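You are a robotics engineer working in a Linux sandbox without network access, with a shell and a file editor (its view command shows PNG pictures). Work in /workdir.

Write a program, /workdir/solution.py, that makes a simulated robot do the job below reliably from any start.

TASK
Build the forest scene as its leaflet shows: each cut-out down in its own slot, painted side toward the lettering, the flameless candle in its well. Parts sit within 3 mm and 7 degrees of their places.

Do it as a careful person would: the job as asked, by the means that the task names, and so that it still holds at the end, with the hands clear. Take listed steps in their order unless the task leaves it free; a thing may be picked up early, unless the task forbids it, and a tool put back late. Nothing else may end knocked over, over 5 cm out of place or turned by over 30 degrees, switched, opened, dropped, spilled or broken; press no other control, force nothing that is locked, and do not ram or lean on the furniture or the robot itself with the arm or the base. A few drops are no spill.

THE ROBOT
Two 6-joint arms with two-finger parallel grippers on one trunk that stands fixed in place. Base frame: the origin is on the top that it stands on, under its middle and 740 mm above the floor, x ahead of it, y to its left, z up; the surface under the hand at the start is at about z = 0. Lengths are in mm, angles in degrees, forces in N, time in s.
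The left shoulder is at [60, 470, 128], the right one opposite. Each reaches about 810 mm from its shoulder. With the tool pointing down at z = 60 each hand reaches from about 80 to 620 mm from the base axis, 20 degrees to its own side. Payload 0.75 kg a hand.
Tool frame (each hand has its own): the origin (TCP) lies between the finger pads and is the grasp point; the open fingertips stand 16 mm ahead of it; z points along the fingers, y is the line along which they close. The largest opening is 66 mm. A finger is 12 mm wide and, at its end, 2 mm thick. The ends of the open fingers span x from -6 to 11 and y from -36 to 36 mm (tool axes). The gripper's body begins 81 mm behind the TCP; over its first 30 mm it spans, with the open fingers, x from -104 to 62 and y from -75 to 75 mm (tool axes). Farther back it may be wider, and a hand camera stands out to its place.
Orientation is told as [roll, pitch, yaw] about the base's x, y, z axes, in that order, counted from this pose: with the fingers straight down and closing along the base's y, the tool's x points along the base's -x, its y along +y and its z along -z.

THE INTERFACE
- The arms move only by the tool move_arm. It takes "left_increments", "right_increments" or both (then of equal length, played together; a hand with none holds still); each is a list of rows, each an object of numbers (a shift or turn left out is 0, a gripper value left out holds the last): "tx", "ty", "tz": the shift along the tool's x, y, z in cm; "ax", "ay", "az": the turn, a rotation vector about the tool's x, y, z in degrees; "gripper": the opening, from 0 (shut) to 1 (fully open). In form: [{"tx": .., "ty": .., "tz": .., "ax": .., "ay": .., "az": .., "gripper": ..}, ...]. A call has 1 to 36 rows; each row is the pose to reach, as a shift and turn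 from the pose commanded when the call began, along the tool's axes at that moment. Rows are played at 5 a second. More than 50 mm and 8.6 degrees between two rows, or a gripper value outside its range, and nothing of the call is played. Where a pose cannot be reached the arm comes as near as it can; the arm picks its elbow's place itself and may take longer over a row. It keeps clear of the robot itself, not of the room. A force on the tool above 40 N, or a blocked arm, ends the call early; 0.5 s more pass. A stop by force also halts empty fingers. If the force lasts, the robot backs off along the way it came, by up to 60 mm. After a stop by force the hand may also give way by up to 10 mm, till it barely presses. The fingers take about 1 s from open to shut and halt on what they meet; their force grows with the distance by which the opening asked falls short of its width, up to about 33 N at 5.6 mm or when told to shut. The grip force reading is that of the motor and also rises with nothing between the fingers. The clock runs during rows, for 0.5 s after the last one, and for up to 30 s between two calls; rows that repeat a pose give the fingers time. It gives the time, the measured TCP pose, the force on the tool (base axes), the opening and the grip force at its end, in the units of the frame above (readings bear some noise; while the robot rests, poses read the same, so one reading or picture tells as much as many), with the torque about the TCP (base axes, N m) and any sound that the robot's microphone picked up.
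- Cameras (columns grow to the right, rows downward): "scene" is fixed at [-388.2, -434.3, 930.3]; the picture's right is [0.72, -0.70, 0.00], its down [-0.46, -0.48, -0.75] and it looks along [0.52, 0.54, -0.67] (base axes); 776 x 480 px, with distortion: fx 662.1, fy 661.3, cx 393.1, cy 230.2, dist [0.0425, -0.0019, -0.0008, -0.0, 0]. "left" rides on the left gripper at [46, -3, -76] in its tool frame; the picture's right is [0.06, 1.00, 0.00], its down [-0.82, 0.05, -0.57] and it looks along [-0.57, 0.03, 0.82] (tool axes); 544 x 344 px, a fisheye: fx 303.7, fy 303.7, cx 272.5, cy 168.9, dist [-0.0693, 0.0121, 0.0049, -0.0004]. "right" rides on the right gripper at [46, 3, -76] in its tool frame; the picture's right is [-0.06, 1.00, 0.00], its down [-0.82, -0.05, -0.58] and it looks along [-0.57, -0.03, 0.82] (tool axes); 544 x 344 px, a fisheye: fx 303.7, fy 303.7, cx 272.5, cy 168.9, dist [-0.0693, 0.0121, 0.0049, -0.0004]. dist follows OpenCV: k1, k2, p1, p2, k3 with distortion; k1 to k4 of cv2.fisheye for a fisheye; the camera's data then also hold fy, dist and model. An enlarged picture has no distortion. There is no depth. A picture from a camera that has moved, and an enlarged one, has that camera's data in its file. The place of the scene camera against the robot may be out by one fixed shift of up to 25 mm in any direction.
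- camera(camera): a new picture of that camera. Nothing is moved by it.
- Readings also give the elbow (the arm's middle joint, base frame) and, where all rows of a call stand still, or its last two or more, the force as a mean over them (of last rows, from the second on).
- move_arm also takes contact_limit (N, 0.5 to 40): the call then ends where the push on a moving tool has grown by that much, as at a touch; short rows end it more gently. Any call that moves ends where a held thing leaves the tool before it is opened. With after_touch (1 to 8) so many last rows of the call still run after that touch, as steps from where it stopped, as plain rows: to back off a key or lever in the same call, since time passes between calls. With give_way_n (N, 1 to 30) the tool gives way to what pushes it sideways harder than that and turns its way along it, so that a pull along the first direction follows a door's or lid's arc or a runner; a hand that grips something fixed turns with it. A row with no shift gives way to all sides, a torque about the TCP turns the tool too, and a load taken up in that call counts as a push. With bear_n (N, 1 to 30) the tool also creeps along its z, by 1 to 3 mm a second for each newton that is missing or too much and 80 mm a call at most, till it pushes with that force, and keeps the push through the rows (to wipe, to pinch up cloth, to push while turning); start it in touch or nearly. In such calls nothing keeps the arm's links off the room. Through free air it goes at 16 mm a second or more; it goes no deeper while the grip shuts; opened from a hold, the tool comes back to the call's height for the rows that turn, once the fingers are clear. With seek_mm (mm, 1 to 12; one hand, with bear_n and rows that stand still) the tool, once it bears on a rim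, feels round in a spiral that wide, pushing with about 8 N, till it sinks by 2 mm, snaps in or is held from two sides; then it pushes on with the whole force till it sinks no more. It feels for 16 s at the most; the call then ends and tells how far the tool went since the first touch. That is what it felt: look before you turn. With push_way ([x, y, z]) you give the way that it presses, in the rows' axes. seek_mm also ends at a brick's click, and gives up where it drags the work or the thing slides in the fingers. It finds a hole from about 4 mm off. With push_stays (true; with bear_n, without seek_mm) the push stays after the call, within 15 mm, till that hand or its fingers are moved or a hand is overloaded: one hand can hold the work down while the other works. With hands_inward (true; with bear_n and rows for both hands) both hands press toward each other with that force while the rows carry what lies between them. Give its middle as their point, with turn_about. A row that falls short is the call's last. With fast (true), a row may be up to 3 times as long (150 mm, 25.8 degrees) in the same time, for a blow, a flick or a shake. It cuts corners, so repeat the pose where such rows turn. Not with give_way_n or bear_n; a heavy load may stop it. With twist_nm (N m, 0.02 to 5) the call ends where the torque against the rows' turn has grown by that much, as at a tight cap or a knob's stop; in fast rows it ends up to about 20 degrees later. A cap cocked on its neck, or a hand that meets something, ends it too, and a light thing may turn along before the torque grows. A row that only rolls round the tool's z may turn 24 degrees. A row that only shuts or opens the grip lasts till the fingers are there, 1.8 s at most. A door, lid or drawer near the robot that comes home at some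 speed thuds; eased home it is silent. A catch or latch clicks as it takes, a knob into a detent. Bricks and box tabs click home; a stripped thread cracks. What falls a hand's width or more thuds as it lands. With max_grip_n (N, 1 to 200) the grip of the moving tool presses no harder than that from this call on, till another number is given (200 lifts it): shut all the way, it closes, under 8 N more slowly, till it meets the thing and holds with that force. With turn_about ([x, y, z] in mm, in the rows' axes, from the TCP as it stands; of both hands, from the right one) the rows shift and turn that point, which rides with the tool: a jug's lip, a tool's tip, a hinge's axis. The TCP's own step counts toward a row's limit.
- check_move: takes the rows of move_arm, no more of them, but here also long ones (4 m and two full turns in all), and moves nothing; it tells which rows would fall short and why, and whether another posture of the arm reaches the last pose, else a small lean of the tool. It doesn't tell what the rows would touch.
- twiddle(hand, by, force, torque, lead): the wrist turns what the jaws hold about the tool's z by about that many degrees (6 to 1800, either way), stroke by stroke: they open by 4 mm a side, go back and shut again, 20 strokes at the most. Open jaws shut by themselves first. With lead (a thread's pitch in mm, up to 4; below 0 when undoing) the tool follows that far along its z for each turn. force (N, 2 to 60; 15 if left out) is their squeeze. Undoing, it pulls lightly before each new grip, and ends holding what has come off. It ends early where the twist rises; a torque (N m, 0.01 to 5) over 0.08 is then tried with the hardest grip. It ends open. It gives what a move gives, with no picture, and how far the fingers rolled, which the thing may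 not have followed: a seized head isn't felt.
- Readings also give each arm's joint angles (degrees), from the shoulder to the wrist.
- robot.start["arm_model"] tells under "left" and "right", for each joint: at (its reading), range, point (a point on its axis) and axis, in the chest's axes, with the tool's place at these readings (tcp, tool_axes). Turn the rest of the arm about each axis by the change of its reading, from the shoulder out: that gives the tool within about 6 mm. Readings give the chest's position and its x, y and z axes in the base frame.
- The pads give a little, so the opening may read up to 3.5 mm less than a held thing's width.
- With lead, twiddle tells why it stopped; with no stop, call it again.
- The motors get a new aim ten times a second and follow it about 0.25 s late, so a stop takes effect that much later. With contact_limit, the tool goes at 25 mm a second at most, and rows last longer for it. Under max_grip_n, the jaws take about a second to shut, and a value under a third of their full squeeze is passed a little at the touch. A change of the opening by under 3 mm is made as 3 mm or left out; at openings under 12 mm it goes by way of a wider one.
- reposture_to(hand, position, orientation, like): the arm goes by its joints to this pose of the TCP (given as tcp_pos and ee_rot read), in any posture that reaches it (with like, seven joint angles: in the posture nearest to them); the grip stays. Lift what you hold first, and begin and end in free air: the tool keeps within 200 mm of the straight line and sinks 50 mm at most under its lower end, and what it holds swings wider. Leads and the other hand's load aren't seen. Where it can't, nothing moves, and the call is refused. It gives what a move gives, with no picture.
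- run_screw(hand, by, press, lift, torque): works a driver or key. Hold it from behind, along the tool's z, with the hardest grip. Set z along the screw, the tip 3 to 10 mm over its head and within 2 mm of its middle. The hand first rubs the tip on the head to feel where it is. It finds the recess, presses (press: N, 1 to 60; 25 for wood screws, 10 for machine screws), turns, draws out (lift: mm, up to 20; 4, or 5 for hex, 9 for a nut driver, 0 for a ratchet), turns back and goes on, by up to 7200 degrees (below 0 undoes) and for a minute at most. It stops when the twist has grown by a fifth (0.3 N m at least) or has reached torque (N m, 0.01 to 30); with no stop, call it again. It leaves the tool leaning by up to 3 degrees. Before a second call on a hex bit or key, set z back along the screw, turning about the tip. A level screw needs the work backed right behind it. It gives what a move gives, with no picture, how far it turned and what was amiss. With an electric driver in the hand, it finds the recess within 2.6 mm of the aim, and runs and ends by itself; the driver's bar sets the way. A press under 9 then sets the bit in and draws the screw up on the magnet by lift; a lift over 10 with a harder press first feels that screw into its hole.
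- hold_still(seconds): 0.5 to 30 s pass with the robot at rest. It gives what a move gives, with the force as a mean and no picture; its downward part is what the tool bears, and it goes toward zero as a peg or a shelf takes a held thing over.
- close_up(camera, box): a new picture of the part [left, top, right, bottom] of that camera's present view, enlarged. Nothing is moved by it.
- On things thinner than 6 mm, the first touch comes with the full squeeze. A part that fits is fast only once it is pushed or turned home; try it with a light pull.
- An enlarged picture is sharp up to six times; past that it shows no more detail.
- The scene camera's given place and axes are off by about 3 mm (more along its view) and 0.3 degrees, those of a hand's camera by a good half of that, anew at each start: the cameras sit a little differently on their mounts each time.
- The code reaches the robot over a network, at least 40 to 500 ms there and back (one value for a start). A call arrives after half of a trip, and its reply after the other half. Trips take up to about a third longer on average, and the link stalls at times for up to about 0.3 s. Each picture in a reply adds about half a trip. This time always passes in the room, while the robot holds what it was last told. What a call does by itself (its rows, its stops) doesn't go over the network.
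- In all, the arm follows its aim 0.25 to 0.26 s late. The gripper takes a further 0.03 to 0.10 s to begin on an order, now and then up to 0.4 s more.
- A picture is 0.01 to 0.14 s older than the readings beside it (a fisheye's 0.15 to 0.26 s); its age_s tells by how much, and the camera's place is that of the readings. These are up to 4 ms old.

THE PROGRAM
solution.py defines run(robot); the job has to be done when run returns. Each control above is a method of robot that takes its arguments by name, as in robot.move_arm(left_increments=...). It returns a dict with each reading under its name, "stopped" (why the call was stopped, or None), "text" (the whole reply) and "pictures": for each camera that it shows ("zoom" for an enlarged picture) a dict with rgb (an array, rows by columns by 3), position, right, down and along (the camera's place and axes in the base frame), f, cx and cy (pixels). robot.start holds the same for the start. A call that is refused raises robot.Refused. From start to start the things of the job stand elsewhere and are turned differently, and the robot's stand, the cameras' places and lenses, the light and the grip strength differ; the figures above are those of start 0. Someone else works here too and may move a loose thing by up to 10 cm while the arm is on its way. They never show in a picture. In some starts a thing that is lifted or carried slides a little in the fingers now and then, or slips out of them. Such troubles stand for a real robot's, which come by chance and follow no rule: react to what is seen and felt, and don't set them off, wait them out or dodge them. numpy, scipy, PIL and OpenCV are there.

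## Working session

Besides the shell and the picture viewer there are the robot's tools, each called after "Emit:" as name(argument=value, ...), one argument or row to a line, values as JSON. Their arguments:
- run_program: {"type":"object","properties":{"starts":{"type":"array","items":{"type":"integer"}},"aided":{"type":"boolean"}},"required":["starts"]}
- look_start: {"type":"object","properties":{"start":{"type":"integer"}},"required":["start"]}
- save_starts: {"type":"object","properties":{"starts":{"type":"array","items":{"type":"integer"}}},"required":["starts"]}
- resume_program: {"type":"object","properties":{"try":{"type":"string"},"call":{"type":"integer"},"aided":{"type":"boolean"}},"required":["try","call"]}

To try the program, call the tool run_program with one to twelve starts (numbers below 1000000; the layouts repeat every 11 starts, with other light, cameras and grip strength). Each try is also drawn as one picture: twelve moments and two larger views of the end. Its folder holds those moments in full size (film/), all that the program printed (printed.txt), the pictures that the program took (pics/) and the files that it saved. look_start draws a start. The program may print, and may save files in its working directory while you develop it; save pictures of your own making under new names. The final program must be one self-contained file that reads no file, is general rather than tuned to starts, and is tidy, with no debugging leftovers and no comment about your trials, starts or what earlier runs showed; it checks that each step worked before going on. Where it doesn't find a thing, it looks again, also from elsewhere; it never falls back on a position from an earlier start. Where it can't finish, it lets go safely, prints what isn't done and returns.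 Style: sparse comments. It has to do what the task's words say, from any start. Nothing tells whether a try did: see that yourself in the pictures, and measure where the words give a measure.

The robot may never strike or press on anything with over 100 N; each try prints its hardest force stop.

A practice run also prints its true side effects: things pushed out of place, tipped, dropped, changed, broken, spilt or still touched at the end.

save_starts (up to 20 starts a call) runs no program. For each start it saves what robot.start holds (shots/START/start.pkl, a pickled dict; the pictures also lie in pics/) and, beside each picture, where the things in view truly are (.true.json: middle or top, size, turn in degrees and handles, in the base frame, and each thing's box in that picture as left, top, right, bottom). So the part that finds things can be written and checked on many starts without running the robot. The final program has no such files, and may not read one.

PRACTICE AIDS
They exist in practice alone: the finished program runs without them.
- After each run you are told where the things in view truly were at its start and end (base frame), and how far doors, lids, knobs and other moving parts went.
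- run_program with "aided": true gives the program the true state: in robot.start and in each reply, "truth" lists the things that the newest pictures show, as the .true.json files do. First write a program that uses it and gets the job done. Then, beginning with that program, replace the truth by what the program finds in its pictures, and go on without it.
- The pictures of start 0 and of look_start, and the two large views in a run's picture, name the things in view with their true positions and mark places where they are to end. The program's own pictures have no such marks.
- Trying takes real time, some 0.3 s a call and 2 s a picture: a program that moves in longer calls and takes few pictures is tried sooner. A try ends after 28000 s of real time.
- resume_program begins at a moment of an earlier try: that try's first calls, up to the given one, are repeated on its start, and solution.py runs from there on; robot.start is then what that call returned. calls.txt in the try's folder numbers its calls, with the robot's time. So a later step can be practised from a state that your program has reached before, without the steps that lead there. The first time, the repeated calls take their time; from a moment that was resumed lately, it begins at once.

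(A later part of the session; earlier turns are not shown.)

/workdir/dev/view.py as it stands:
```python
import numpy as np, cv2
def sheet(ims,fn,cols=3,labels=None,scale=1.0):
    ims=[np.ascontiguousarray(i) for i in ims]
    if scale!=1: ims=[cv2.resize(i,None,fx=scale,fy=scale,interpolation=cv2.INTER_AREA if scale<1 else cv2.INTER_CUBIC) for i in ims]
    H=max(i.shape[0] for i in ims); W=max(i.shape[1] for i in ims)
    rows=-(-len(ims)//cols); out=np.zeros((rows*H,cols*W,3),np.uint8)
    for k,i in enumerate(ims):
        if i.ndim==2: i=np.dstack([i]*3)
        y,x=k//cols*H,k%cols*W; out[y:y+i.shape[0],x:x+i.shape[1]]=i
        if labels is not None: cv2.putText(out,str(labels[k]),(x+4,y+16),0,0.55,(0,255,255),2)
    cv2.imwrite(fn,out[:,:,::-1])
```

```bash
cd /workdir && cat src/b_vision.py && cat src/c_arm.py
```

```text
# ---------------------------------------------------------------- pictures

class View:
    """A picture and its camera. Pixels in the mask show the robot's own fingers."""

    def __init__(self, picture, correction=np.eye(4)):
        self.data, self.rgb = picture, np.asarray(picture["rgb"])
        axes = Rotation.from_matrix(np.c_[picture["right"], picture["down"], picture["along"]]).as_matrix()
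        self.T = correction @ pose(axes, picture["position"])
        self.size = np.array(self.rgb.shape[1::-1])
        self.mask = np.zeros(self.rgb.shape[:2], np.uint8)
        self.blurs = {}

    @property
    def eye(self):
        return self.T[:3, 3]

    def project(self, P):
        c = self.data
        x, y, z = np.moveaxis((np.asarray(P, float) - self.eye) @ self.T[:3, :3], -1, 0)
        if c.get("model") == "fisheye":
            r = np.hypot(x, y) + 1e-9
            t, k = np.arctan2(r, z), c["dist"]
            s = t * (1 + k[0] * t ** 2 + k[1] * t ** 4 + k[2] * t ** 6 + k[3] * t ** 8) / r
            u, v = x * s, y * s
        else:
            z = np.maximum(z, 1.0)
            u, v = x / z, y / z
            if "dist" in c:
                k, r2 = c["dist"], np.minimum(u * u + v * v, 1.5)
                s = 1 + k[0] * r2 + k[1] * r2 ** 2 + k[4] * r2 ** 3
                u, v = (u * s + 2 * k[2] * u * v + k[3] * (r2 + 2 * u * u),
                        v * s + 2 * k[3] * u * v + k[2] * (r2 + 2 * v * v))
        return np.stack([c["cx"] - 0.5 + c["f"] * u, c["cy"] - 0.5 + c.get("fy", c["f"]) * v], -1)

    def shows(self, u, border=3):
        k = np.clip(np.round(u), 0, self.size - 1).astype(int)
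        return ((u >= border) & (u < self.size - border)).all(-1) & (self.mask[k[..., 1], k[..., 0]] == 0)

    def sample(self, u, blur=0.7):
        if blur not in self.blurs:
            self.blurs[blur] = cv2.GaussianBlur(self.rgb.astype(np.float32), (0, 0), blur)
        return cv2.remap(self.blurs[blur], np.ascontiguousarray(u, np.float32), None, cv2.INTER_LINEAR,
                         borderMode=cv2.BORDER_REPLICATE)

    def box(self, P, radius):
        """The square of the picture that holds a ball around a point."""
        half = min(radius * self.data["f"] / norm(P - self.eye), self.size[1] / 2 - 1)
        u = self.project(P).clip(half, self.size - half)
        return [*(u - half), *(u + half)]

    def cover(self, P):
        cv2.fillConvexPoly(self.mask, cv2.convexHull(self.project(P).clip(-4000, 4000).astype(np.int32)), 1)

    def flatten(self, T, half_x, half_y, step):
        """The plane z = 0 of T as seen from above, and where it is in view."""
        x, y = np.meshgrid(np.arange(-half_x, half_x + step / 2, step), np.arange(-half_y, half_y + step / 2, step))
        u = self.project(apply(T, np.stack([x, y, 0 * x], -1)))
        pixels = step * self.data["f"] / norm(T[:3, 3] - self.eye)
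        return self.sample(u, 0.7 if pixels < 3 else 1.5), self.shows(u)


def hidden(solids, eye, P, margin):
    out = np.zeros(len(P), bool)
    for prism, T in solids:
        back = inv(T)
        out |= prism.hides(apply(back, eye), apply(back, P), margin)
    return out


def seen_edges(view, model, T, blockers, margin=0.8):
    """The model's edge points in view: their rows, pixels, normals in the picture, and pixels per mm."""
    e = model.edges
    P = apply(T, e[:, :3])
    u = view.project(P)
    ray = unit(apply(inv(T), view.eye) - e[:, :3])
    ok = view.shows(u) & (np.maximum((ray * e[:, 6:9]).sum(1), (ray * e[:, 9:12]).sum(1)) > 0.02)
    ok &= np.abs((ray * e[:, 3:6]).sum(1)) < 0.97
    ok[ok] = ~hidden(model.at(T), view.eye, P[ok], -0.35)
    ok[ok] = ~hidden(blockers, view.eye, P[ok], margin)
    e, P, u = e[ok], P[ok], u[ok]
    slope = np.stack([view.project(P + 0.1 * T[:3, k]) - u for k in range(3)], -1) * 10
    along = unit(np.einsum("nij,nj->ni", slope, e[:, 3:6]))
    normal = np.c_[-along[:, 1], along[:, 0]]
    return e, u, normal, np.einsum("ni,nij->nj", normal, slope)


def find_edges(view, model, T, blockers, spread):
    """Looks across each edge point for the nearest steps in colour: how far off they are and how clear."""
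    e, u, normal, push = seen_edges(view, model, T, blockers)
    if not len(e):
        return None
    scale = norm(push, axis=1)
    sigma = np.hypot(spread, 0.45 / scale)
    step = np.maximum(0.5, sigma * scale / 5)
    offsets = np.arange(-17, 18) * step[:, None]
    line = u[:, None] + normal[:, None] * offsets[..., None]
    blur = 0.7 if np.median(step) < 1.2 else 1.5 if np.median(step) < 2.5 else 3.0
    aside = (np.c_[normal[:, 1], -normal[:, 0]] * np.clip(0.4 * scale, 1, 3)[:, None])[:, None]
    colour = sum(view.sample(line + k * aside, blur) for k in (-1, 0, 1)) / 3
    change = (colour[:, 2:] - colour[:, :-2]) * (max(blur, 1.1) / step)[:, None, None]
    size = norm(change, axis=2)
    a, b, c = size[:, :-2], size[:, 1:-1], size[:, 2:]
    place = offsets[:, 2:-2] + step[:, None] * np.clip(0.5 * (a - c) / (a - 2 * b + c - 1e-6), -1, 1)
    contrast = b / (5 + 0.075 * colour[:, 2:-2].mean(2))
    clear = contrast ** 3 / (1 + contrast ** 3) * (1 + 0.25 * np.log1p(contrast)) * ((b >= a) & (b > c))
    clear *= view.shows(line[:, 2:-2], 2)
    darker = np.sign((push * e[:, 12:15]).sum(1))
    clear[darker[:, None] * change[:, 1:-1].sum(2) > 0] = 0
    best = np.argsort(-clear * np.exp(-0.2 * (place / (sigma * scale)[:, None]) ** 2), 1)[:, :4]
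    place, clear = np.take_along_axis(place, best, 1) / scale[:, None], np.take_along_axis(clear, best, 1)
    push = push / scale[:, None]
    return np.c_[push, np.radians(np.cross(e[:, :3], push))], place, clear, sigma, e[:, 15]


class Fit:
    """A model's pose from its edges. share is the part of the visible edges that was found, length is theirs."""

    def __init__(self, model, T, views, blockers=(), loose=(5, 3), spreads=(3, 1.5, 0.7, 0.3, 0.15), start=None):
        loose = np.asarray(loose, float)
        prior = loose if loose.ndim == 2 else np.diag(np.repeat(loose, 6 // len(loose)) ** -2.0)
        self.T, self.info, self.share, self.length = T if start is None else start, prior, 0.0, 0.0
        for spread in spreads:
            found = [f for f in (find_edges(view, model, self.T, blockers, spread) for view in views) if f]
            if not found:
                return
            J, place, clear, sigma, length = (np.concatenate(part) for part in zip(*found))
            off, v = untwist(inv(T) @ self.T), np.zeros(6)
            for _ in range(8):
                like = clear * np.exp(-0.5 * ((place - (J @ v)[:, None]) / sigma[:, None]) ** 2)
                total = like.sum(1)
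                w = total / (total + 0.2) * length / 8 / sigma ** 2
                self.info = J.T @ (J * w[:, None]) + prior
                v = np.linalg.solve(self.info, J.T @ (w * (like * place).sum(1) / (total + 1e-9)) - prior @ off)
            self.T = self.T @ twist(v)
        near = np.abs(place - (J @ v)[:, None]) < 1.5 * sigma[:, None] + 0.15
        self.length = length.sum()
        self.share = (np.minimum((clear * near).max(1) / 0.6, 1) * length).sum() / self.length
        self.cov = inv(self.info)

    def merit(self):
        """The share, marked down where little is in view."""
        return self.share * self.length / (self.length + 60)


def edge_field(view, around, span, step):
    """The way that edges run in the plane of a pose, and the way in which it gets brighter across them."""
    image, ok = view.flatten(around, *span, step)
    image = np.log(image + 20)
    gx, gy = (cv2.Sobel(image, -1, *d, scale=1 / 8) for d in ((1, 0), (0, 1)))
    ok = cv2.erode(ok.astype(np.uint8), np.ones((3, 3)))
    gain = ok / ((gx * gx + gy * gy).sum(2) + 0.06 ** 2)
    size = np.sqrt(3 * gain)
    field = np.dstack([(gx * gx - gy * gy).sum(2) * gain, 2 * (gx * gy).sum(2) * gain,
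                       gx.mean(2) * size, gy.mean(2) * size]).astype(np.float32)
    return cv2.GaussianBlur(field, (0, 0), 0.8) - cv2.GaussianBlur(field, (0, 0), 4)


def search(view, edges, around, reach, poses, step=2.0, count=1):
    """The best matches of the edges at z = 0, put in these poses and shifted in the plane of another."""
    e = edges[(np.abs(edges[:, 2]) <= CHAMFER + 0.1) & (np.abs(edges[:, 5]) < 0.1)]
    eye, poses = apply(inv(around), view.eye), np.array(poses)
    P = np.stack([e[:, :3], e[:, :3] + e[:, 3:6]])[:, None] @ poses[:, :3, :3].transpose(0, 2, 1) + poses[:, None, :3, 3]
    points, ahead = (eye + (P - eye) * eye[2] / (eye[2] - P[..., 2:]))[..., :2]
    half = int(np.abs(points).max() / step) + 4
    span = [(int(r / step) + half) * step for r in np.broadcast_to(reach, 2)]
    field, hits = edge_field(view, around, span, step), []
    for T, k, along in zip(poses, np.round(points / step).astype(int) + half, ahead - points):
        (x, y), weight = unit(along).T, e[:, 15:] * norm(along, axis=1)[:, None]
        pattern = np.zeros((2 * half + 1, 2 * half + 1, 4), np.float32)
        np.add.at(pattern, (k[:, 1], k[:, 0]), np.c_[y * y - x * x, -2 * x * y, -e[:, 12:15] @ T[:2, :3].T] * weight)
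        score = cv2.matchTemplate(field, pattern, cv2.TM_CCORR) / np.sqrt(weight.sum())
        for _ in range(min(count, 6)):
            _, value, _, (i, j) = cv2.minMaxLoc(score)
            hits.append((value, shift((i + half) * step - span[0], (j + half) * step - span[1], 0) @ T))
            cv2.circle(score, (i, j), int(20 / step), -1, -1)
    best = []
    for _, T in sorted(hits, key=lambda hit: -hit[0]):
        if all(norm((T - B)[:3, 3]) > 15 or norm((T - B)[:3, :3]) > 0.3 for B in best):
            best.append(T)
        if len(best) == count:
            break
    return [around @ T for T in best]


def turns(*span):
    return [turn("z", angle) for angle in range(*span)]


BOARD_JOLTS = [(0, 0, 0, 3, 0, 0), (0, 3.5, 0, 0, 0, 0), (0, 2, 0, -3, 0, 0)]


def polish(model, T, views, blockers, loose, jolts, spreads=(1.5, 1, 0.7, 0.4)):
    """The best fit from several starts, since one edge of a thin plate is easily taken for the other."""
    starts = [T] + [T @ twist(np.multiply(sign, jolt)) for jolt in jolts for sign in (-1, 1)]
    return max((Fit(model, T, views, blockers, loose, spreads, start) for start in starts), key=Fit.merit)


def spot_board(view, board, around, reach, blockers=()):
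    model = board.filled()
    hits = search(view, board.model.edges, level(around, board.top), reach, turns(0, 360, 4), 2.5, 6)
    fit = max((Fit(model, T, [view], blockers, (20, 3), (5, 3, 1.5, 0.8)) for T in hits), key=Fit.merit)
    return polish(model, fit.T, [view], blockers, (20, 3), BOARD_JOLTS)


def spot_plate(view, name, T, reach):
    """A cut-out near a pose, shifted and turned in its own plane."""
    side = np.sign(apply(inv(T), view.eye)[1])
    face = shift(0, side * THICK / 2, MIDDLE[name]) @ turn("x", -side * 90)
    hits = search(view, Edges(PARTS[name].edges).table(inv(face)), T @ face, reach, turns(-18, 19, 3), 1.5, 4)
    fit = max((Fit(PARTS[name], hit @ inv(face), [view], (), (15, 3), (3, 1.5, 0.8)) for hit in hits), key=Fit.merit)
    return Fit(PARTS[name], fit.T, [view], (), (15, 3), (1.5, 0.7, 0.4))


def resting(name):
    """Poses of a cut-out's face, lying, leaning or standing, with its lowest corner at z = 0."""
    corners = np.c_[np.array(OUTLINES[name]) - (0, MIDDLE[name]), np.zeros(len(OUTLINES[name]))]
    poses = [way @ turn("x", 90) for way in turns(0, 360, 8)]
    for slope, step in ((0, 360), (22, 60), (45, 36), (67, 30)):
        poses += [way @ turn("x", slope) @ spin @ side for way in turns(0, 360, step) for spin in turns(0, 360, 8)
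                  for side in (np.eye(4), turn("y", 180))]
    return [shift(0, 0, -apply(T, corners)[:, 2].min()) @ T for T in poses]


def facing(view, T):
    """How squarely a cut-out shows its bare side; below 0 it shows the painted one."""
    return unit(apply(inv(T), view.eye))[1]


def paint(view, name, T):
    """How much the colour of a cut-out's face differs from that of its tab, which is always bare."""
    prism = PARTS[name].solids[0][0]
    P = prism.points(1.5)
    P = P[(P[:, 1] == np.sign(facing(view, T)) * THICK / 2) & (prism.flat_distance(P[:, [0, 2]]) < -2)]
    colour = np.log(view.sample(view.project(apply(T, P))[None])[0] + 15)
    return norm(np.median(colour[P[:, 2] > 20], 0) - np.median(colour[P[:, 2] < 11], 0))


def spot_fallen(view, name, around, reach, blockers):
    """A cut-out near a place, any way round, or None."""
    face, around = shift(0, 0, MIDDLE[name]) @ turn("x", 90), shift(*around[:2, 3], RACK_TOP)
    outline = Edges(PARTS[name].edges[PARTS[name].edges[:, 1] > 2.5]).table(inv(face) @ shift(0, -THICK / 2, 0))
    poses = [T for T in resting(name) if abs(facing(view, around @ T @ inv(face))) > 0.35]
    fits = [Fit(PARTS[name], hit @ inv(face), [view], blockers, (30, 20), (5, 4, 3, 1.5, 0.8))
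            for hit in search(view, outline, around, reach, poses, 2.3, 30)]
    fits = [fit for fit in fits if abs(facing(view, fit.T)) > 0.3
            and (paint(view, name, fit.T) > 0.35) == (facing(view, fit.T) < 0)]
    fits = [Fit(PARTS[name], fit.T, [view], blockers, (30, 20), (3, 1.5, 0.8, 0.5))
            for fit in sorted(fits, key=Fit.merit)[-6:]]
    return max((fit for fit in fits if fit.merit() > 0.6), key=Fit.merit, default=None)


def spot_finger(view, side, T):
    """The tool near a pose, shifted and turned in the plane of its pads."""
    flank, loose = shift(0, side * 5.5, 0) @ turn("x", -side * 90), (10, 0.02, 10, 0.02, 10, 0.02)
    edges = Edges(FLANKS[side].edges).table(inv(flank))
    edges[:, [2, 5]] = 0
    edges[:, 3:6] = unit(edges[:, 3:6])
    hits = [hit @ inv(flank) for hit in search(view, edges, T @ flank, 50, turns(-30, 31, 3), 1.5, 6)]
    fit = max((Fit(FLANKS[side], hit, [view], (), loose, (3, 1.5, 0.7)) for hit in hits + [T]), key=Fit.merit)
    return polish(FLANKS[side], fit.T, [view], (), loose, [(0, 0, 4, 0, 0, 0), (0, 0, 9, 0, 0, 0)], (3, 1.5, 0.7, 0.4))


def spot_seated(view, name, seat, blockers):
    """A part in its seat, or caught on the rim of it."""
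    half = HALF_TAB.get(name, CANDLE_RADIUS)
    starts = [seat, seat @ shift(0, 0, TAB_DEPTH)]
    for side, rise in ((-1, 5), (1, 5), (-1, 12), (1, 12)):
        tilt = np.degrees(np.arctan(rise / 2 / half))
        starts.append(seat @ shift(side * (half + 1.5), 0, TAB_DEPTH) @ turn("y", -side * tilt) @ shift(-side * half, 0, 0))
    loose = (3, 3, 3, 4, 4, 0.1) if name == "candle" else (3, 0.4, 3, 1.5, 4, 0.4)
    fits = [Fit(PARTS[name], T, [view], blockers, loose, (2, 1, 0.6, 0.4)) for T in starts]
    return max(fits, key=lambda fit: fit.merit() + 0.05 * (fit is fits[0]))


def has_flame(view, T):
    top = view.sample(view.project(apply(T, np.c_[circle(0, 0, 14), np.full(24, CANDLE_TOP)]))[None])[0]
    flame = view.sample(view.project(apply(T, [(0, 0, CANDLE_TOP + z) for z in (6, 9, 12)]))[None])[0]
    top, flame = np.median(top, 0) + 1, np.median(flame, 0) + 1
    return top.min() > 0.65 * top.max() and flame[2] / flame[0] < 0.75 * top[2] / top[0]


def spot_candle(view, around, reach):
    """The white disc with a flame on it that best fits the candle, or None."""
    reach = np.broadcast_to(reach, 2)
    image, ok = view.flatten(shift(0, 0, CANDLE_TOP) @ around, *reach, 2.0)
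    white = cv2.GaussianBlur(np.log(image.min(2) + 15), (0, 0), 1.5)
    inner, outer = (np.sort([np.roll(white, np.round(p).astype(int), (0, 1)) for p in circle(0, 0, radius / 2, 12)], 0)
                    for radius in (12, 27))
    score, fits = (inner[3] - outer[-4]) * ok, []
    for _ in range(30):
        i, j = cv2.minMaxLoc(score)[3]
        cv2.circle(score, (i, j), 12, -9, -1)
        fits.append(Fit(PARTS["candle"], around @ shift(2 * i - reach[0], 2 * j - reach[1], 0), [view], (),
                        (10, 10, 3, 0.5, 0.5, 0.1), (3, 1.5, 0.7)))
    return max((fit for fit in fits if fit.merit() > 0.45 and has_flame(view, fit.T)), key=Fit.merit, default=None)


# ---------------------------------------------------------------- the arms

LINKS = [shift(0, 0, 0), shift(60, 0, 300), shift(0, 0, 300), shift(0, 0, 0), shift(0, 0, 0), shift(0, 0, 200)]
LIMITS = np.array([[-170, -100, 14, -120, 12, -168], [170, 64, 168, 120, 121, 168]])
DOWN = np.diag([-1.0, 1, -1, 1])


def finger_outline(corners, signs):
    edges = Edges()
    for sign in signs:
        P = np.multiply(corners, (1, sign, 1))
        for a, b in zip(P, P[1:]):
            edges.add(a, b, ((0, 1, 0), (0, -1, 0)), step=1.5, dark=np.cross((0, 1, 0), b - a))
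    return Model(edges.table(), [])


# the open fingers as their own camera sees them, and either finger on a cut-out as it is seen from outside
JAWS = finger_outline([(-9.8, 33, -33), (-1.5, 33, 16.3), (8.8, 33, 16.2), (24.3, 33, -33)], (-1, 1))
FLANKS = {sign: finger_outline([(-19, 27, -30), (-1.35, 5.5, 16.35), (8.65, 5.5, 16.35), (17.8, 27, -30)], [sign])
          for sign in (-1, 1)}


class Chain:
    """An arm's kinematics; sign is -1 for the left arm and 1 for the right."""

    def __init__(self, sign):
        self.signs = np.array([sign, 1, 1, sign, 1, sign])
        self.shoulder = np.array([60.0, -470 * sign, 128])

    def frames(self, q):
        T, out = shift(*self.shoulder), []
        for axis, angle, link in zip("zyyzyz", q * self.signs, LINKS):
            T = T @ turn(axis, angle)
            out.append(T)
            T = T @ link
        return out + [T]

    def tool(self, q):
        return self.frames(q)[-1]

    def jacobian(self, q):
        """The tool's twist in its own axes for a degree of each joint."""
        *joints, tool = self.frames(q)
        joints = inv(tool) @ np.array(joints)
        axes = joints[range(6), :3, [2, 1, 1, 2, 1, 2]] * self.signs[:, None]
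        return np.c_[np.radians(np.cross(joints[:, :3, 3], axes)), axes].T

    def joints(self, T):
        """The elbow-up posture for a pose of the tool; far poses give a stretched arm."""
        x, y, z = apply(T, (0, 0, -200)) - self.shoulder
        upper, bend, far = np.hypot(60, 300), np.arctan2(60, 300), norm((x, y, z))
        elbow = np.arccos(np.clip((far ** 2 - upper ** 2 - 300 ** 2) / (600 * upper), -1, 1))
        lift = np.arctan2(np.hypot(x, y), z) - np.arctan2(300 * np.sin(elbow), upper + 300 * np.cos(elbow))
        q = np.degrees([np.arctan2(y, x), lift - bend, elbow + bend])
        W = inv(turn("z", q[0]) @ turn("y", q[1] + q[2])) @ T
        wrist = np.degrees([np.arctan2(W[1, 2], W[0, 2]), np.arccos(np.clip(W[2, 2], -1, 1)),
                            np.arctan2(W[2, 1], -W[2, 0])])
        return np.r_[q, wrist] * self.signs

    def azimuth(self, P):
        return np.degrees(np.arctan2(P[1] - self.shoulder[1], P[0] - self.shoulder[0]))

    def bend(self, T):
        """The elbow's angle for a pose, or 0 where it is out of reach. A stretched arm feels forces that are not there."""
        q = self.joints(T)
        return q[2] * ((q > LIMITS[0]) & (q < LIMITS[1])).all()


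class Arm(Chain):
    """Plays postures as rows and allows for the joints' sag, friction and zero errors."""

    def __init__(self, robot, side):
        super().__init__(-1 if side == "left" else 1)
        self.robot, self.side = robot, side
        sign = self.signs[0]
        self.mount = shift(46.65, 3.43 * sign, -76.9) @ turn("z", 90 + 3.46 * sign) @ turn("x", -35.12)
        self.askew, self.whole = np.eye(4), None
        self.offset, self.trim, self.way = np.zeros(6), np.zeros((2, 6)), np.ones(6)
        self.take(robot.start)
        self.aim, self.goal = self.read, self.read

    def take(self, reply):
        angles = Rotation.from_euler("xyz", reply[self.side + "_ee_rot"], degrees=True)
        self.read = self.joints(pose(angles.as_matrix(), reply[self.side + "_tcp_pos"]) @ DOWN)
        self.width = reply[self.side + "_width"]

    @property
    def q(self):
        return self.read + self.offset

    @property
    def T(self):
        return self.tool(self.q)

    def lag(self, q, way):
        """How far the joints come to rest from their aims after moving that way."""
        arm = norm(self.tool(q)[:2, 3] - self.shoulder[:2])
        sag = np.array([0, 0.0028 * arm - 0.05, 0.3, 0, 0.1, 0])
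        friction = np.array([0.13, 0.55 + 0.0011 * arm, 0.4, 0.13, 0.25, 0.1])
        return sag - way * friction + np.where(way > 0, *self.trim)

    def reposture(self, T):
        """Goes by the joints, and thereby makes the commanded pose known."""
        aim = self.joints(T) - self.offset
        T = self.tool(aim)
        angles = Rotation.from_matrix((T @ DOWN)[:3, :3]).as_euler("xyz", degrees=True)
        self.take(self.robot.reposture_to(hand=self.side, position=T[:3, 3].tolist(), orientation=angles.tolist(),
                                          like=np.insert(aim, 2, 0).tolist()))
        self.aim, self.goal = aim, self.q

    def play(self, aims, opening=None):
        """False where the robot stopped on the way."""
        poses, last = [], self.aim
        for aim in aims:
            step = untwist(inv(self.tool(last)) @ self.tool(aim))
            n = int(max(norm(step[:3]) / 40, norm(step[3:]) / 7.5)) + 1
            poses += [last + (aim - last) * k / n for k in range(1, n + 1)]
            last = aim
        while poses:
            back, rows = inv(self.tool(self.aim)), []
            while poses and len(rows) < 36:
                v = untwist(back @ self.tool(poses[0]))
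                if norm(v[3:]) > 165:
                    break
                self.aim = poses.pop(0)
                rows.append(dict(zip(("tx", "ty", "tz", "ax", "ay", "az"), np.r_[v[:3] / 10, v[3:]].tolist())))
                if opening is not None:
                    rows[-1]["gripper"] = opening / 66
            reply = self.robot.move_arm(**{self.side + "_increments": rows})
            self.take(reply)
            if reply["stopped"] or "out of reach" in reply["text"]:
                self.aim, self.goal = self.read, self.q
                return False
        return True

    def follow(self, path, opening=None, rest=2, free=True):
        """Follows postures. Moves in free air teach it the lag."""
        aims = []
        for q in path:
            self.way = np.where(np.abs(q - self.goal) > 0.02, np.sign(q - self.goal), self.way)
            aims.append(q - self.offset - self.lag(q, self.way))
            self.goal = q
        went = self.play(aims + aims[-1:] * rest, opening)
        if went and free:
            self.trim[(self.way < 0).astype(int), range(6)] += 0.35 * np.clip(self.q - self.goal, -0.6, 0.6)
        return went

    def line(self, T, step=12.0):
        start = self.tool(self.goal)
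        v = untwist(inv(start) @ T)
        n = int(max(norm(v[:3]), 4 * norm(v[3:])) / step) + 1
        return [self.joints(between(start, T, t)) for t in np.arange(1, n + 1) / n]

    def go(self, T, opening=None, step=12.0, rest=2, free=True):
        return self.follow(self.line(T, step), opening, rest, free)

    def nudge(self, error, frame, weights):
        """Takes up a small error of a frame that rides on the tool, with as little joint motion as will do."""
        J, C = self.jacobian(self.q).T, inv(frame)
        J = np.c_[(J[:, :3] + np.cross(np.radians(J[:, 3:]), frame[:3, 3])) @ C[:3, :3].T, J[:, 3:] @ C[:3, :3].T].T
        A = J * np.asarray(weights)[:, None]
        change = np.linalg.solve(A.T @ A + np.diag([1, 4, 3, 1, 1, 0.2]), A.T @ (error * weights))
        return np.where(np.abs(change) > 0.03, change, 0)

    def settle(self, T, frame=np.eye(4), within=(0.7, 0.7, 1.5, 1, 1, 1), tries=4):
        """Corrects until the readings put that frame of the tool within these errors of T."""
        for _ in range(tries):
            error = untwist(inv(self.T @ frame) @ T)
            if (np.abs(error) < within).all():
                return
            self.goal = self.q
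            self.follow([self.q + self.nudge(error, frame, 1 / np.array(within))], rest=1)

    def grip(self, opening):
        self.play([self.aim] * 4, opening)

    def look(self, box=None):
        """A picture from the hand's camera, or a part of it enlarged."""
        reply = self.robot.close_up(camera=self.side, box=[float(v) for v in box]) if box else self.robot.camera(camera=self.side)
        view = View(reply["pictures"]["zoom" if box else self.side], self.T @ inv(self.tool(self.read) @ self.askew))
        view.tool = view.T @ inv(self.mount) @ self.askew
        for side in (-1, 1):
            P = finger(self.width - 1, side)
            view.cover(apply(view.tool, np.vstack([P[P[:, 2] > -46], [(20, side * 90, -50), (-60, side * 90, -50),
                                                                     (-60, side * (self.width / 2), -50)]])))
        self.whole = self.whole if box else view
        return view

    def align(self):
        """Finds how the camera really sits, from its picture of the open fingers."""
        self.grip(66)
        view = self.look()
        view.mask[:] = 0
        fit = Fit(JAWS, view.tool, [view], (), (3, 0.2), (2, 1, 0.5, 0.3, 0.2))
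        if fit.share > 0.7:
            self.askew = self.askew @ inv(view.tool) @ fit.T
        return fit.share > 0.7
```

```bash
cd /workdir && cat src/z_debug.py && cat dev/x_drop.py && cat dev/story.sh && cat dev/score.py && ls runs | tail -50
```

```text
# ---- development only
import pickle, os, traceback, time
np.set_printoptions(precision=2, suppress=True, linewidth=220, formatter={'float': lambda v: f'{v:6.2f}'})
_out = open('debug.txt' if __name__ != 'replay' else '/tmp/debug.txt', 'w')
_print = print


def dbg(*a): _print(*a, file=_out, flush=True)


DBG = {'n': 0, 'fits': [], 'log': [], 'draw': True}


def _show(T): return f'{T[:3,3]} {Rotation.from_matrix(T[:3,:3]).as_euler("xyz",degrees=True)}'


def _truth(name):
    t = DBG.get('truth', {})
    if name in t and 'base' in t:
        b, x = t['base'], t[name]
        p = apply(inv(shift(*b['centre'][:2], 0) @ turn('z', b['yaw'])), x['centre']) - [*PLACES[name], 0]
        return f"T {p[0]:.0f} {p[1]:.0f} foot {x['foot_top_z'][0] - 30:.0f} tilt {x['tilt']} base {b['centre'][:2]} {b['yaw']}"
    return ''


def _note(self, *a):
    last = next(o for n, k, o in DBG['log'][::-1] if not isinstance(o, str) and 'left_ft_force' in o)
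    dbg(f'[{len(DBG["log"])-1}]', *(round(x, 2) if isinstance(x, float) else x for x in a), 'F', np.round(last['left_ft_force']).astype(int).tolist(), _truth(self.held or a[1]) if 'seen' in a[0] or '18' in a[0] else '')


Job.note = _note


_fit = Fit.__init__


def _fit2(self, model, T, views, blockers=(), *a, **k):
    _fit(self, model, T, views, blockers, *a, **k)
    if __name__ == 'replay':
        DBG['fits'].append((len(DBG['log']) - 1, self, model, T, views, blockers))
    who = next((n for n, m in [('base', BASE), *PARTS.items()] if m is model), 'model')
    if self.share > 0.6 or who == 'base': dbg(f'   fit[{len(DBG["log"])-1}] {who:8s} share {self.share:.2f} len {self.length:4.0f} moved {untwist(inv(T)@self.T)} at {_show(self.T)}')


Fit.__init__ = _fit2
_cal = Job.calibrate


def _cal2(self, s):
    _cal(self, s); self.note('offset', self.arm.offset, [_show(b.T) for b in (self.base, *self.racks) if b.T is not None])


Job.calibrate = _cal2
_choose = Job.choose


def _choose2(self, name, *a, **k):
    t = time.process_time(); c = _choose(self, name, *a, **k); self.note('====', name, 'grasp', _show(c[0].T @ DOWN) if not c[0].by_edges else ('edges', c[0].T[:3, 2], c[0].T[:3, 0]), 'cpu %.1f' % (time.process_time() - t)); return c


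Job.choose = _choose2


class _Rec:
    def __init__(s, robot):
        s.r = robot; s.start = robot.start; s.Refused = robot.Refused; DBG['log'].append(('start', {}, robot.start))

    def __getattr__(s, n):
        f = getattr(s.r, n)

        def g(**k):
            try:
                o = f(**k)
            except s.Refused as e:
                DBG['log'].append((n, k, str(e))); dbg('REFUSED', n, e); raise
            DBG['log'].append((n, k, {**o, 'pictures': {c: {a: b for a, b in p.items() if a != 'rgb'} for c, p in o.get('pictures', {}).items()}}))
            for x in o.get('truth', []):
                if any(w in x['name'] for w in ('cut-out', 'candle', 'scene base')):
                    DBG.setdefault('truth', {})[x['name'].replace(' cut-out', '').split()[-1]] = x
            if o.get('stopped') or 'reach' in o['text'] or 'sound' in o['text'].lower():
                dbg(f'[{len(DBG["log"])-1}] !!', o['stopped'], [l for l in o['text'].split('\n') if not l.startswith(('left_', 'right_', 'chest', 'time_s', 'left joints'))])
            return o
        return g


_prepare = Job.prepare


def _prepare2(self):
    if self.robot.start['time_s'] > 1 and not DBG.get('resumed'):
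        DBG['resumed'] = True
        self.arm.reposture(up(max(0, 280 - self.arm.T[2, 3]), self.arm.T))
        self.watcher.reposture(WATCH); self.watcher.look(); self.arm.look(); self.scene()
        t = DBG['truth']; B = shift(*t['base']['centre'][:2], 0) @ turn('z', t['base']['yaw'])
        for name in ORDER:
            if name in t:
                if norm(apply(inv(B), t[name]['centre'])[:2] - PLACES[name]) < 9 and t[name]['tilt'] < 8 and abs(t[name]['foot_top_z'][0] - 18) < 3:
                    self.base.holds[name] = self.base.seats[name]; self.done.add(name)
                if name != 'candle' and (abs(t[name]['foot_top_z'][0] - 6) > 1.5 or t[name]['tilt'] > 8):
                    next(r for r in self.racks if name in r.holds).holds.pop(name)
        dbg('resumed', self.done, [list(r.holds) for r in self.racks])
    _prepare(self)


Job.prepare = _prepare2
_run = run


def run(robot):
    try:
        _run(_Rec(robot))
    finally:
        dbg('cpu', time.process_time())
        if __name__ != 'replay':
            slim = [(n, k, o if isinstance(o, str) else {**o, 'pictures': {c: {a: b for a, b in p.items() if a != 'rgb'} for c, p in o.get('pictures', {}).items()}}) for n, k, o in DBG['log']]
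            pickle.dump(slim, open('log.pkl', 'wb'))


# ---- development only: lets go of parts on purpose
import random, re
_m = re.search(r'start(\d+)', os.getcwd())
dbg('cwd', os.getcwd(), os.listdir('.'))
_follow = Arm.follow
_init = Job.__init__


def _init2(self, robot):
    _init(self, robot); DBG['job'] = self
    rng = random.Random(int(sum(robot.start['left_tcp_pos']) * 10) + SALT)
    DBG['plan'] = PLAN(rng)
    dbg('drop plan', DBG['plan'])


Job.__init__ = _init2


def _follow2(self, path, opening=None, rest=2, free=True):
    job = DBG['job']
    if self is job.arm and job.held in DBG['plan']:
        left = DBG['plan'][job.held]
        if left < len(path) or not free:
            del DBG['plan'][job.held]
            _follow(self, path[:left + 1] if free else [self.goal], None, 0)
            job.note('LET GO', job.held, _show(self.T))
            self.play([self.aim] * 2, self.width + 10)
            self.play([self.aim] * 3, 0)
            return False
        DBG['plan'][job.held] -= len(path)
    return _follow(self, path, opening, rest, free)


Arm.follow = _follow2
#!/bin/bash
# short story of the recoveries in a run
grep -v '^   fit' /workdir/runs/$1/debug.txt | awk '/LET GO/{p=1} p{print; if(/review seen/) p=0}' | grep -v -E 'board |at 18|push ' | sed 's/ base \[.*//; s/  */ /g; s/ F \[[^]]*\]//; s/array//g; s/\(\.[0-9]\)[0-9]\([] ,]\)/\1\2/g' | cut -c1-${2:-120}
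"""Timeline of seated parts from the truth of aided runs."""
exec(open('/workdir/dev/lib.py').read())
CX={n:(min(x for x,z in o)+max(x for x,z in o))/2 for n,o in OUTLINES.items()}; CX['candle']=0
ZZ=dict(mountain=89,forest=70,fir=71,cabin=57,moose=53,bear=42,candle=41)
def errs(t):
    b=t['base']; out={}
    for n in ORDER:
        if n in t:
            p=apply(inv(shift(*b['centre'][:2],0)@turn('z',b['yaw'])),t[n]['centre'])-[PLACES[n][0]+CX[n],PLACES[n][1],ZZ[n]]
            out[n]=(p,t[n]['tilt'])
    return out
if __name__=='__main__':
  for d in sorted(sum((glob.glob(f'/workdir/runs/{r}*') for r in sys.argv[1:]),[])):
    try: log=pickle.load(open(d+'/log.pkl','rb'))
    except Exception: continue
    t={}; seated={}; ev=[]; b0=None
    for i,(n,k,o) in enumerate(log):
        if isinstance(o,str): continue
        for x in o.get('truth',[]):
            if any(w in x['name'] for w in ('cut-out','candle','scene base')): t[x['name'].replace(' cut-out','').split()[-1]]=x
        if 'base' not in t: continue
        if b0 is None or norm(np.subtract(t['base']['centre'],b0))>2.5:
            if b0 is not None: ev.append(f"{i}:base{t['base']['centre'][:2]}")
            b0=t['base']['centre']
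        for n,(p,tilt) in errs(t).items():
            if n not in seated and norm(p)<6 and o.get('left_width',0)>(42 if n=='candle' else 10): seated[n]=0
            if n in seated and abs(tilt-seated[n])>=2: ev.append(f'{i}:{n} tilt {tilt} y {p[1]:.1f}'); seated[n]=tilt
    print(d.split('/')[-1],' '.join(f'{n[:3]} {norm(p):.1f}/{a}' for n,(p,a) in errs(t).items()),'|',*ev)
019_start7
019_start9
020_start10
020_start11
020_start12
020_start13
020_start14
020_start15
020_start7
020_start9
021_start11
022_start11
023_start100
023_start101
023_start102
023_start103
023_start104
023_start105
024_start102
025_start102
026_start0
026_start1
026_start2
026_start3
026_start4
026_start5
026_start6
026_start7
027_start0
027_start1
027_start2
027_start3
027_start4
027_start5
028_start4
029_start16
029_start17
029_start18
029_start19
029_start20
029_start21
029_start22
029_start23
029_start24
029_start25
029_start26
030_start10
030_start6
030_start7
030_start8
```

```bash
cd /workdir && dev/story.sh 030_start10 150 | tail -50; echo ------; dev/story.sh 030_start6 150 | tail -40
```

```text
[470] spot close moose 0.6 [236.0 -226.5 33.3 79.4 -40.9 125.8] 
[470] TROUBLE the moose is not found 
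[475] spot moose 0.6 
[476] spot close moose 0.6 [ 62.3 5.5 10.6 -52.7 -113.9 -97.3] 
[478] spot moose None 
[480] spot moose None 
[483] spot moose 0.6 
[484] spot close moose 0.6 [103.8 72.0 54.4 37.5 -29.3 41.8] 
[487] spot moose None 
[489] spot moose None 
[491] spot moose None 
[493] spot moose None 
[495] spot moose None 
[497] spot moose 0.6 
[498] spot close moose None None 
[500] spot moose None 
[502] spot moose None 
[502] TROUBLE the moose is not found 
[505] ==== bear grasp [ 0.5 0.0 45.0] [ 0.0 0.0 180.0] cpu 0.6 
[512] pinched 5.2 [ -0.4 -0.2 0.6 -0.1 0.1 -0.0] 
[517] gauge seen 0.9 1.0 [ 0.3 -0.0 -0.4 -0.0 0.0 -0.0] T -97 -111 foot 216 tilt 0
[521] LET GO bear [141.9 223.2 133.9] [179.3 12.1 110.5] 
[523] TROUBLE the bear has slipped out of the fingers 
[528] spot bear None 
[530] spot bear None 
[532] spot bear None 
[535] spot bear None 
[538] spot bear None 
[540] spot bear 0.6 
[541] spot close bear 0.6 [153.4 116.4 48.4 -115.9 11.5 -94.1] 
[543] spot bear None 
[545] spot bear None 
[547] spot bear 0.6 
[548] spot close bear 0.6 [427.2 160.2 89.3 51.2 -67.8 56.7] 
[550] spot bear None 
[552] spot bear 0.6 
[553] spot close bear 0.6 [ -0.2 -11.2 90.4 -16.7 130.3 -38.4] 
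[555] spot bear 0.6 
[556] spot close bear 0.7 [264.6 -293.3 13.7 12.6 -128.2 -110.4] 
[556] ==== bear grasp ('edges', ([ 0.0, -0.6, -0.7]), ([ -0.0, -0.7, 0.6])) cpu 0.1 
[558] measure bear 0.6 [ -3.0 1.7 -1.0 0.5 -2.1 -0.1] 
[560] measure bear 0.6 [ -0.3 -0.8 -0.6 0.0 -0.6 0.6] 
[562] pinched 0.0 [ -0.2 -0.3 -0.2 0.3 0.1 0.1] 
[562] TROUBLE the grip on the bear failed 
[567] spot bear 0.6 
[568] spot close bear 0.8 [278.8 -500.0 18.2 38.5 -136.1 -95.7] 
[568] TROUBLE there is no room to grasp the bear 
[571] TROUBLE there is no room to grasp the bear 
[574] TROUBLE there is no room to grasp the bear 
cpu 1272.429974309
------
[311] measure moose 0.9 [ 0.7 -0.0 -0.3 0.0 0.1 -0.7] 
[313] measure moose 0.9 [ 0.1 -0.5 0.3 -0.3 -0.2 -0.1] 
[315] pinched 53.0 [ -0.0 -0.3 1.9 0.0 -0.0 0.3] 
[321] ==== moose grasp ('edges', ([ 0.0, -0.7, -0.6]), ([ -0.0, -0.6, 0.7])) cpu 1.0 
[324] measure moose 0.9 [ -0.3 0.1 1.1 -0.6 -0.0 0.4] 
[326] measure moose 0.9 [ -0.0 -0.0 0.0 0.1 -0.1 -0.0] 
[328] pinched 56.6 [ -0.5 0.1 -0.2 0.3 -0.0 0.1] 
[335] hold 0.9 [ -0.3 -0.5 -0.3 0.1 0.2 -0.2] 
[341] hold 0.9 [ -0.3 -0.6 -0.2 0.0 0.2 -0.2] 
[341] seen [ 1.0 -0.9 2.2 -0.0 0.0 0.8] T 362 92 foot -11 tilt 9
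[348] hold 0.9 [ -0.3 -0.6 -0.2 0.0 0.2 -0.2] 
[348] seen [ -0.4 0.6 2.4 0.3 -0.1 -0.0] T 363 90 foot -10 tilt 9
[353] hold 0.9 [ -0.3 -0.5 -0.1 0.0 0.1 -0.1] 
[354] home seen [ -1.6 -1.7 4.5 -0.3 0.3 0.0] T 362 93 foot -24 tilt 2
[356] ==== moose grasp [ 5.8 0.0 52.5] [ 0.0 18.0 0.0] cpu 0.9 
[364] pinched 5.5 [ -0.3 -0.2 0.9 0.1 -0.1 -0.1] 
[371] gauge seen 0.8 1.0 [ -1.7 -0.0 -3.1 -0.0 1.8 0.0] T 150 138 foot 199 tilt 17
[377] hold 0.7 [ 0.0 0.1 -0.0 -0.0 -0.0 -0.0] 
[380] hold 0.7 [ 0.0 0.1 -0.0 -0.0 0.0 -0.0] 
[380] seen [ 0.3 0.4 3.2 -0.2 0.0 0.0] T 6 0 foot 3 tilt 10
[385] hold 0.7 [ 0.0 0.1 -0.0 -0.0 0.0 -0.0] 
[386] home seen [ 0.9 -0.2 1.3 0.0 0.0 0.2] T 3 0 foot -12 tilt 1
[392] review seen mountain 0.8 [ -0.1 -0.2 0.1 0.1 -0.0 -0.0] T -0 -0 foot -12 tilt 0
[404] LET GO bear [211.5 367.4 213.1] [-179.7 0.0 -89.8] 
[406] TROUBLE the bear has slipped out of the fingers 
[411] spot bear 0.6 
[412] spot close bear 0.6 [109.2 294.7 44.8 -9.1 106.5 42.2] 
[414] spot bear 0.7 
[415] spot close bear 0.7 [209.2 365.6 8.0 -2.0 0.4 -91.0] 
[415] ==== bear grasp [ 0.5 0.0 45.0] [ 0.0 0.0 180.0] cpu 0.6 
[417] measure bear 0.8 [ -0.4 1.4 -0.6 0.3 0.6 1.0] 
[419] measure bear 0.9 [ -0.3 -0.0 -0.5 0.2 0.3 0.4] 
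[421] pinched 5.2 [ 0.2 0.6 0.6 0.1 -0.0 0.1] 
[426] gauge seen 0.9 1.0 [ -0.2 -0.0 -3.8 -0.0 -1.2 -0.0] T 75 141 foot 209 tilt 2
[433] hold 0.9 [ -0.0 0.0 0.0 -0.0 0.0 0.0] 
[437] hold 0.9 [ -0.0 -0.0 0.0 -0.0 0.0 -0.0] 
[437] seen [ 0.7 0.0 2.3 0.0 -0.0 -0.1] T -4 0 foot 2 tilt 13
[442] hold 0.9 [ -0.0 0.0 0.0 0.0 0.0 0.0] 
[443] home seen [ 0.2 -0.0 0.2 -0.0 -0.0 0.0] T -2 -0 foot -12 tilt 1
[450] review seen mountain 0.8 [ -0.1 -0.1 0.0 0.0 -0.0 -0.0] T -0 -0 foot -12 tilt 0
```

```bash
cd /workdir && cat dev/replay.py dev/logs.py dev/lib.py dev/truth.py dev/sheet.py; ls runs/029_start16 runs/029_start16/pics | head -30
```

```text
import sys,glob,pickle,numpy as np,cv2
sys.path.insert(0,'/workdir/dev')
from view import sheet
from logs import load
class End(BaseException): pass
class Replay:
    replay=True
    class Refused(Exception): pass
    def __init__(s,log): s.log=log; s.i=0; s.start=log[0][2]
    def __getattr__(s,n):
        def g(**k):
            s.i+=1
            if s.i>=len(s.log) or s.log[s.i][0]!=n or s.log[s.i][1].get('camera')!=k.get('camera'): print('diverged at',s.i,n); raise End
            if isinstance(s.log[s.i][2],str): raise s.Refused(s.log[s.i][2])
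            return s.log[s.i][2]
        return g
def replay(n,own=True,upto=None):
    d=sorted(glob.glob(f'/workdir/runs/{n}*'))[0]; log=load(n)[:upto]
    src=open(d+'/solution.py').read() if own else ''.join(open(f).read() for f in sorted(glob.glob('/workdir/src/*.py')))
    G={'__name__':'replay'}; exec(compile(src,'sol','exec'),G)
    try: G['run'](Replay(log))
    except End: pass
    except Exception as e: print('ended',repr(e))
    return G,log
def draw(G,f,k=-1,prior=False):
    i,fit,model,T0,views,blockers=f; v=views[k]; im=v.rgb.copy()
    cs,_=cv2.findContours(v.mask,cv2.RETR_LIST,cv2.CHAIN_APPROX_SIMPLE); cv2.drawContours(im,cs,-1,(255,0,255),1)
    for T,col in ([(T0,(255,0,0))] if prior else [])+[(fit.T,(0,255,0))]:
        for x in G['seen_edges'](v,model,T,blockers)[1]: cv2.circle(im,(int(x[0]*16),int(x[1]*16)),14,col,-1,cv2.LINE_AA,4)
    return im
import glob,pickle,cv2,os,numpy as np
def load(n):
    d=sorted(glob.glob(f'/workdir/runs/{n}*'))[0]; log=pickle.load(open(d+'/log.pkl','rb'))
    files=sorted((f for f in glob.glob(d+'/pics/*.png') if int(os.path.basename(f).split('_')[0])>0),key=lambda f:int(os.path.basename(f).split('_')[0]))
    for i,(_,_,o) in enumerate(log):
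        if isinstance(o,str): continue
        for c,p in o.get('pictures',{}).items():
            if 'rgb' in p: continue
            f=d+f'/pics/000_{c}.png' if i==0 else files.pop(0)
            assert f.endswith(c+'.png'),(f,c)
            if os.path.exists(f): p['rgb']=cv2.imread(f)[:,:,::-1].copy()
    return log
import json
def pics(n):
    d=sorted(glob.glob(f'/workdir/runs/{n}*'))[0]; out={}
    for f in sorted(glob.glob(d+'/pics/*.png')):
        p=json.load(open(f[:-4]+'.json')); p['rgb']=cv2.imread(f)[:,:,::-1].copy(); out[os.path.basename(f)[:-4]]=p
    return out
import sys,glob,pickle,json,time
sys.path.insert(0,'/workdir/dev')
from view import sheet
for f in sorted(glob.glob('/workdir/src/[a-y]_*.py')): exec(compile(open(f).read(),f,'exec'))
np.set_printoptions(precision=2,suppress=True,linewidth=200)
from logs import load,pics
def pic(log,i): return list(log[i][2]['pictures'].values())[0]
def start(s):
    st=pickle.load(open(f'/workdir/shots/{s}/start.pkl','rb')); th={}
    for c in ['scene','left','right']:
        for x in json.load(open(f'/workdir/shots/{s}/pics/000_{c}.true.json'))['things']: th[x['name']]=x
    return st,th
def show(T): return f'{T[:3,3]} rpy {Rotation.from_matrix(T[:3,:3]).as_euler("xyz",degrees=True)}'
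def overlay(view,model,T,blockers=(),im=None,col=(0,255,0)):
    if im is None:
        im=view.rgb.copy(); 
        cs,_=cv2.findContours(view.mask,cv2.RETR_LIST,cv2.CHAIN_APPROX_SIMPLE); cv2.drawContours(im,cs,-1,(255,0,255),1)
    e,u,n,p=seen_edges(view,model,T,blockers)
    for x in u: cv2.circle(im,(int(x[0]*16),int(x[1]*16)),10,col,-1,cv2.LINE_AA,4)
    return im
import sys,pickle,glob,numpy as np
d=sorted(glob.glob(f'/workdir/runs/{sys.argv[1]}'))[0]; log=pickle.load(open(d+'/log.pkl','rb')); a,b=int(sys.argv[3]),int(sys.argv[4])
for i,(n,k,o) in enumerate(log):
    if a<=i<=b and not isinstance(o,str):
        t=[x for x in o.get('truth',[]) if sys.argv[2] in x['name'] and 'leaflet' not in x['name']]
        print(i,n,k.get('camera',len(k.get('left_increments',[]))),o.get('left_tcp_pos',''),o.get('left_ee_rot',''),o.get('left_width',''),o.get('left_ft_force',''),*[(x['centre'],x['yaw'],x['tilt'],x['foot_top_z']) for x in t])
import sys, glob
from PIL import Image, ImageDraw
run, a, b = sys.argv[1], int(sys.argv[2]), int(sys.argv[3])
W = int(sys.argv[4]) if len(sys.argv) > 4 else 400
only = sys.argv[5].split(',') if len(sys.argv) > 5 else None
fs = [f for f in sorted(glob.glob(f'runs/{run}/pics/*.png')) if a <= int(f.split('/')[-1].split('_')[0]) <= b]
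if only: fs = [f for f in fs if f.split('/')[-1].split('_')[0].lstrip('0') in only]
cols = 1600 // W
H = W * 4 // 5
S = Image.new('RGB', (cols * W, H * ((len(fs) + cols - 1) // cols)))
for i, f in enumerate(fs):
    im = Image.open(f).convert('RGB'); s = min(W / im.width, H / im.height); im = im.resize((int(im.width * s), int(im.height * s)))
    ImageDraw.Draw(im).text((3, 3), f.split('/')[-1], fill=(255, 255, 0))
    S.paste(im, (i % cols * W, i // cols * H))
S.save('/tmp/sheet.png')
runs/029_start16:
calls.txt
debug.txt
film
film.png
log.pkl
pics
printed.txt
solution.py

runs/029_start16/pics:
000_left.json
000_left.png
000_right.json
000_right.png
000_scene.json
000_scene.png
004_left.json
004_left.png
005_scene.json
005_scene.png
008_left.json
008_left.png
009_zoom.json
009_zoom.png
012_left.json
012_left.png
013_zoom.json
013_zoom.png
016_left.json
```

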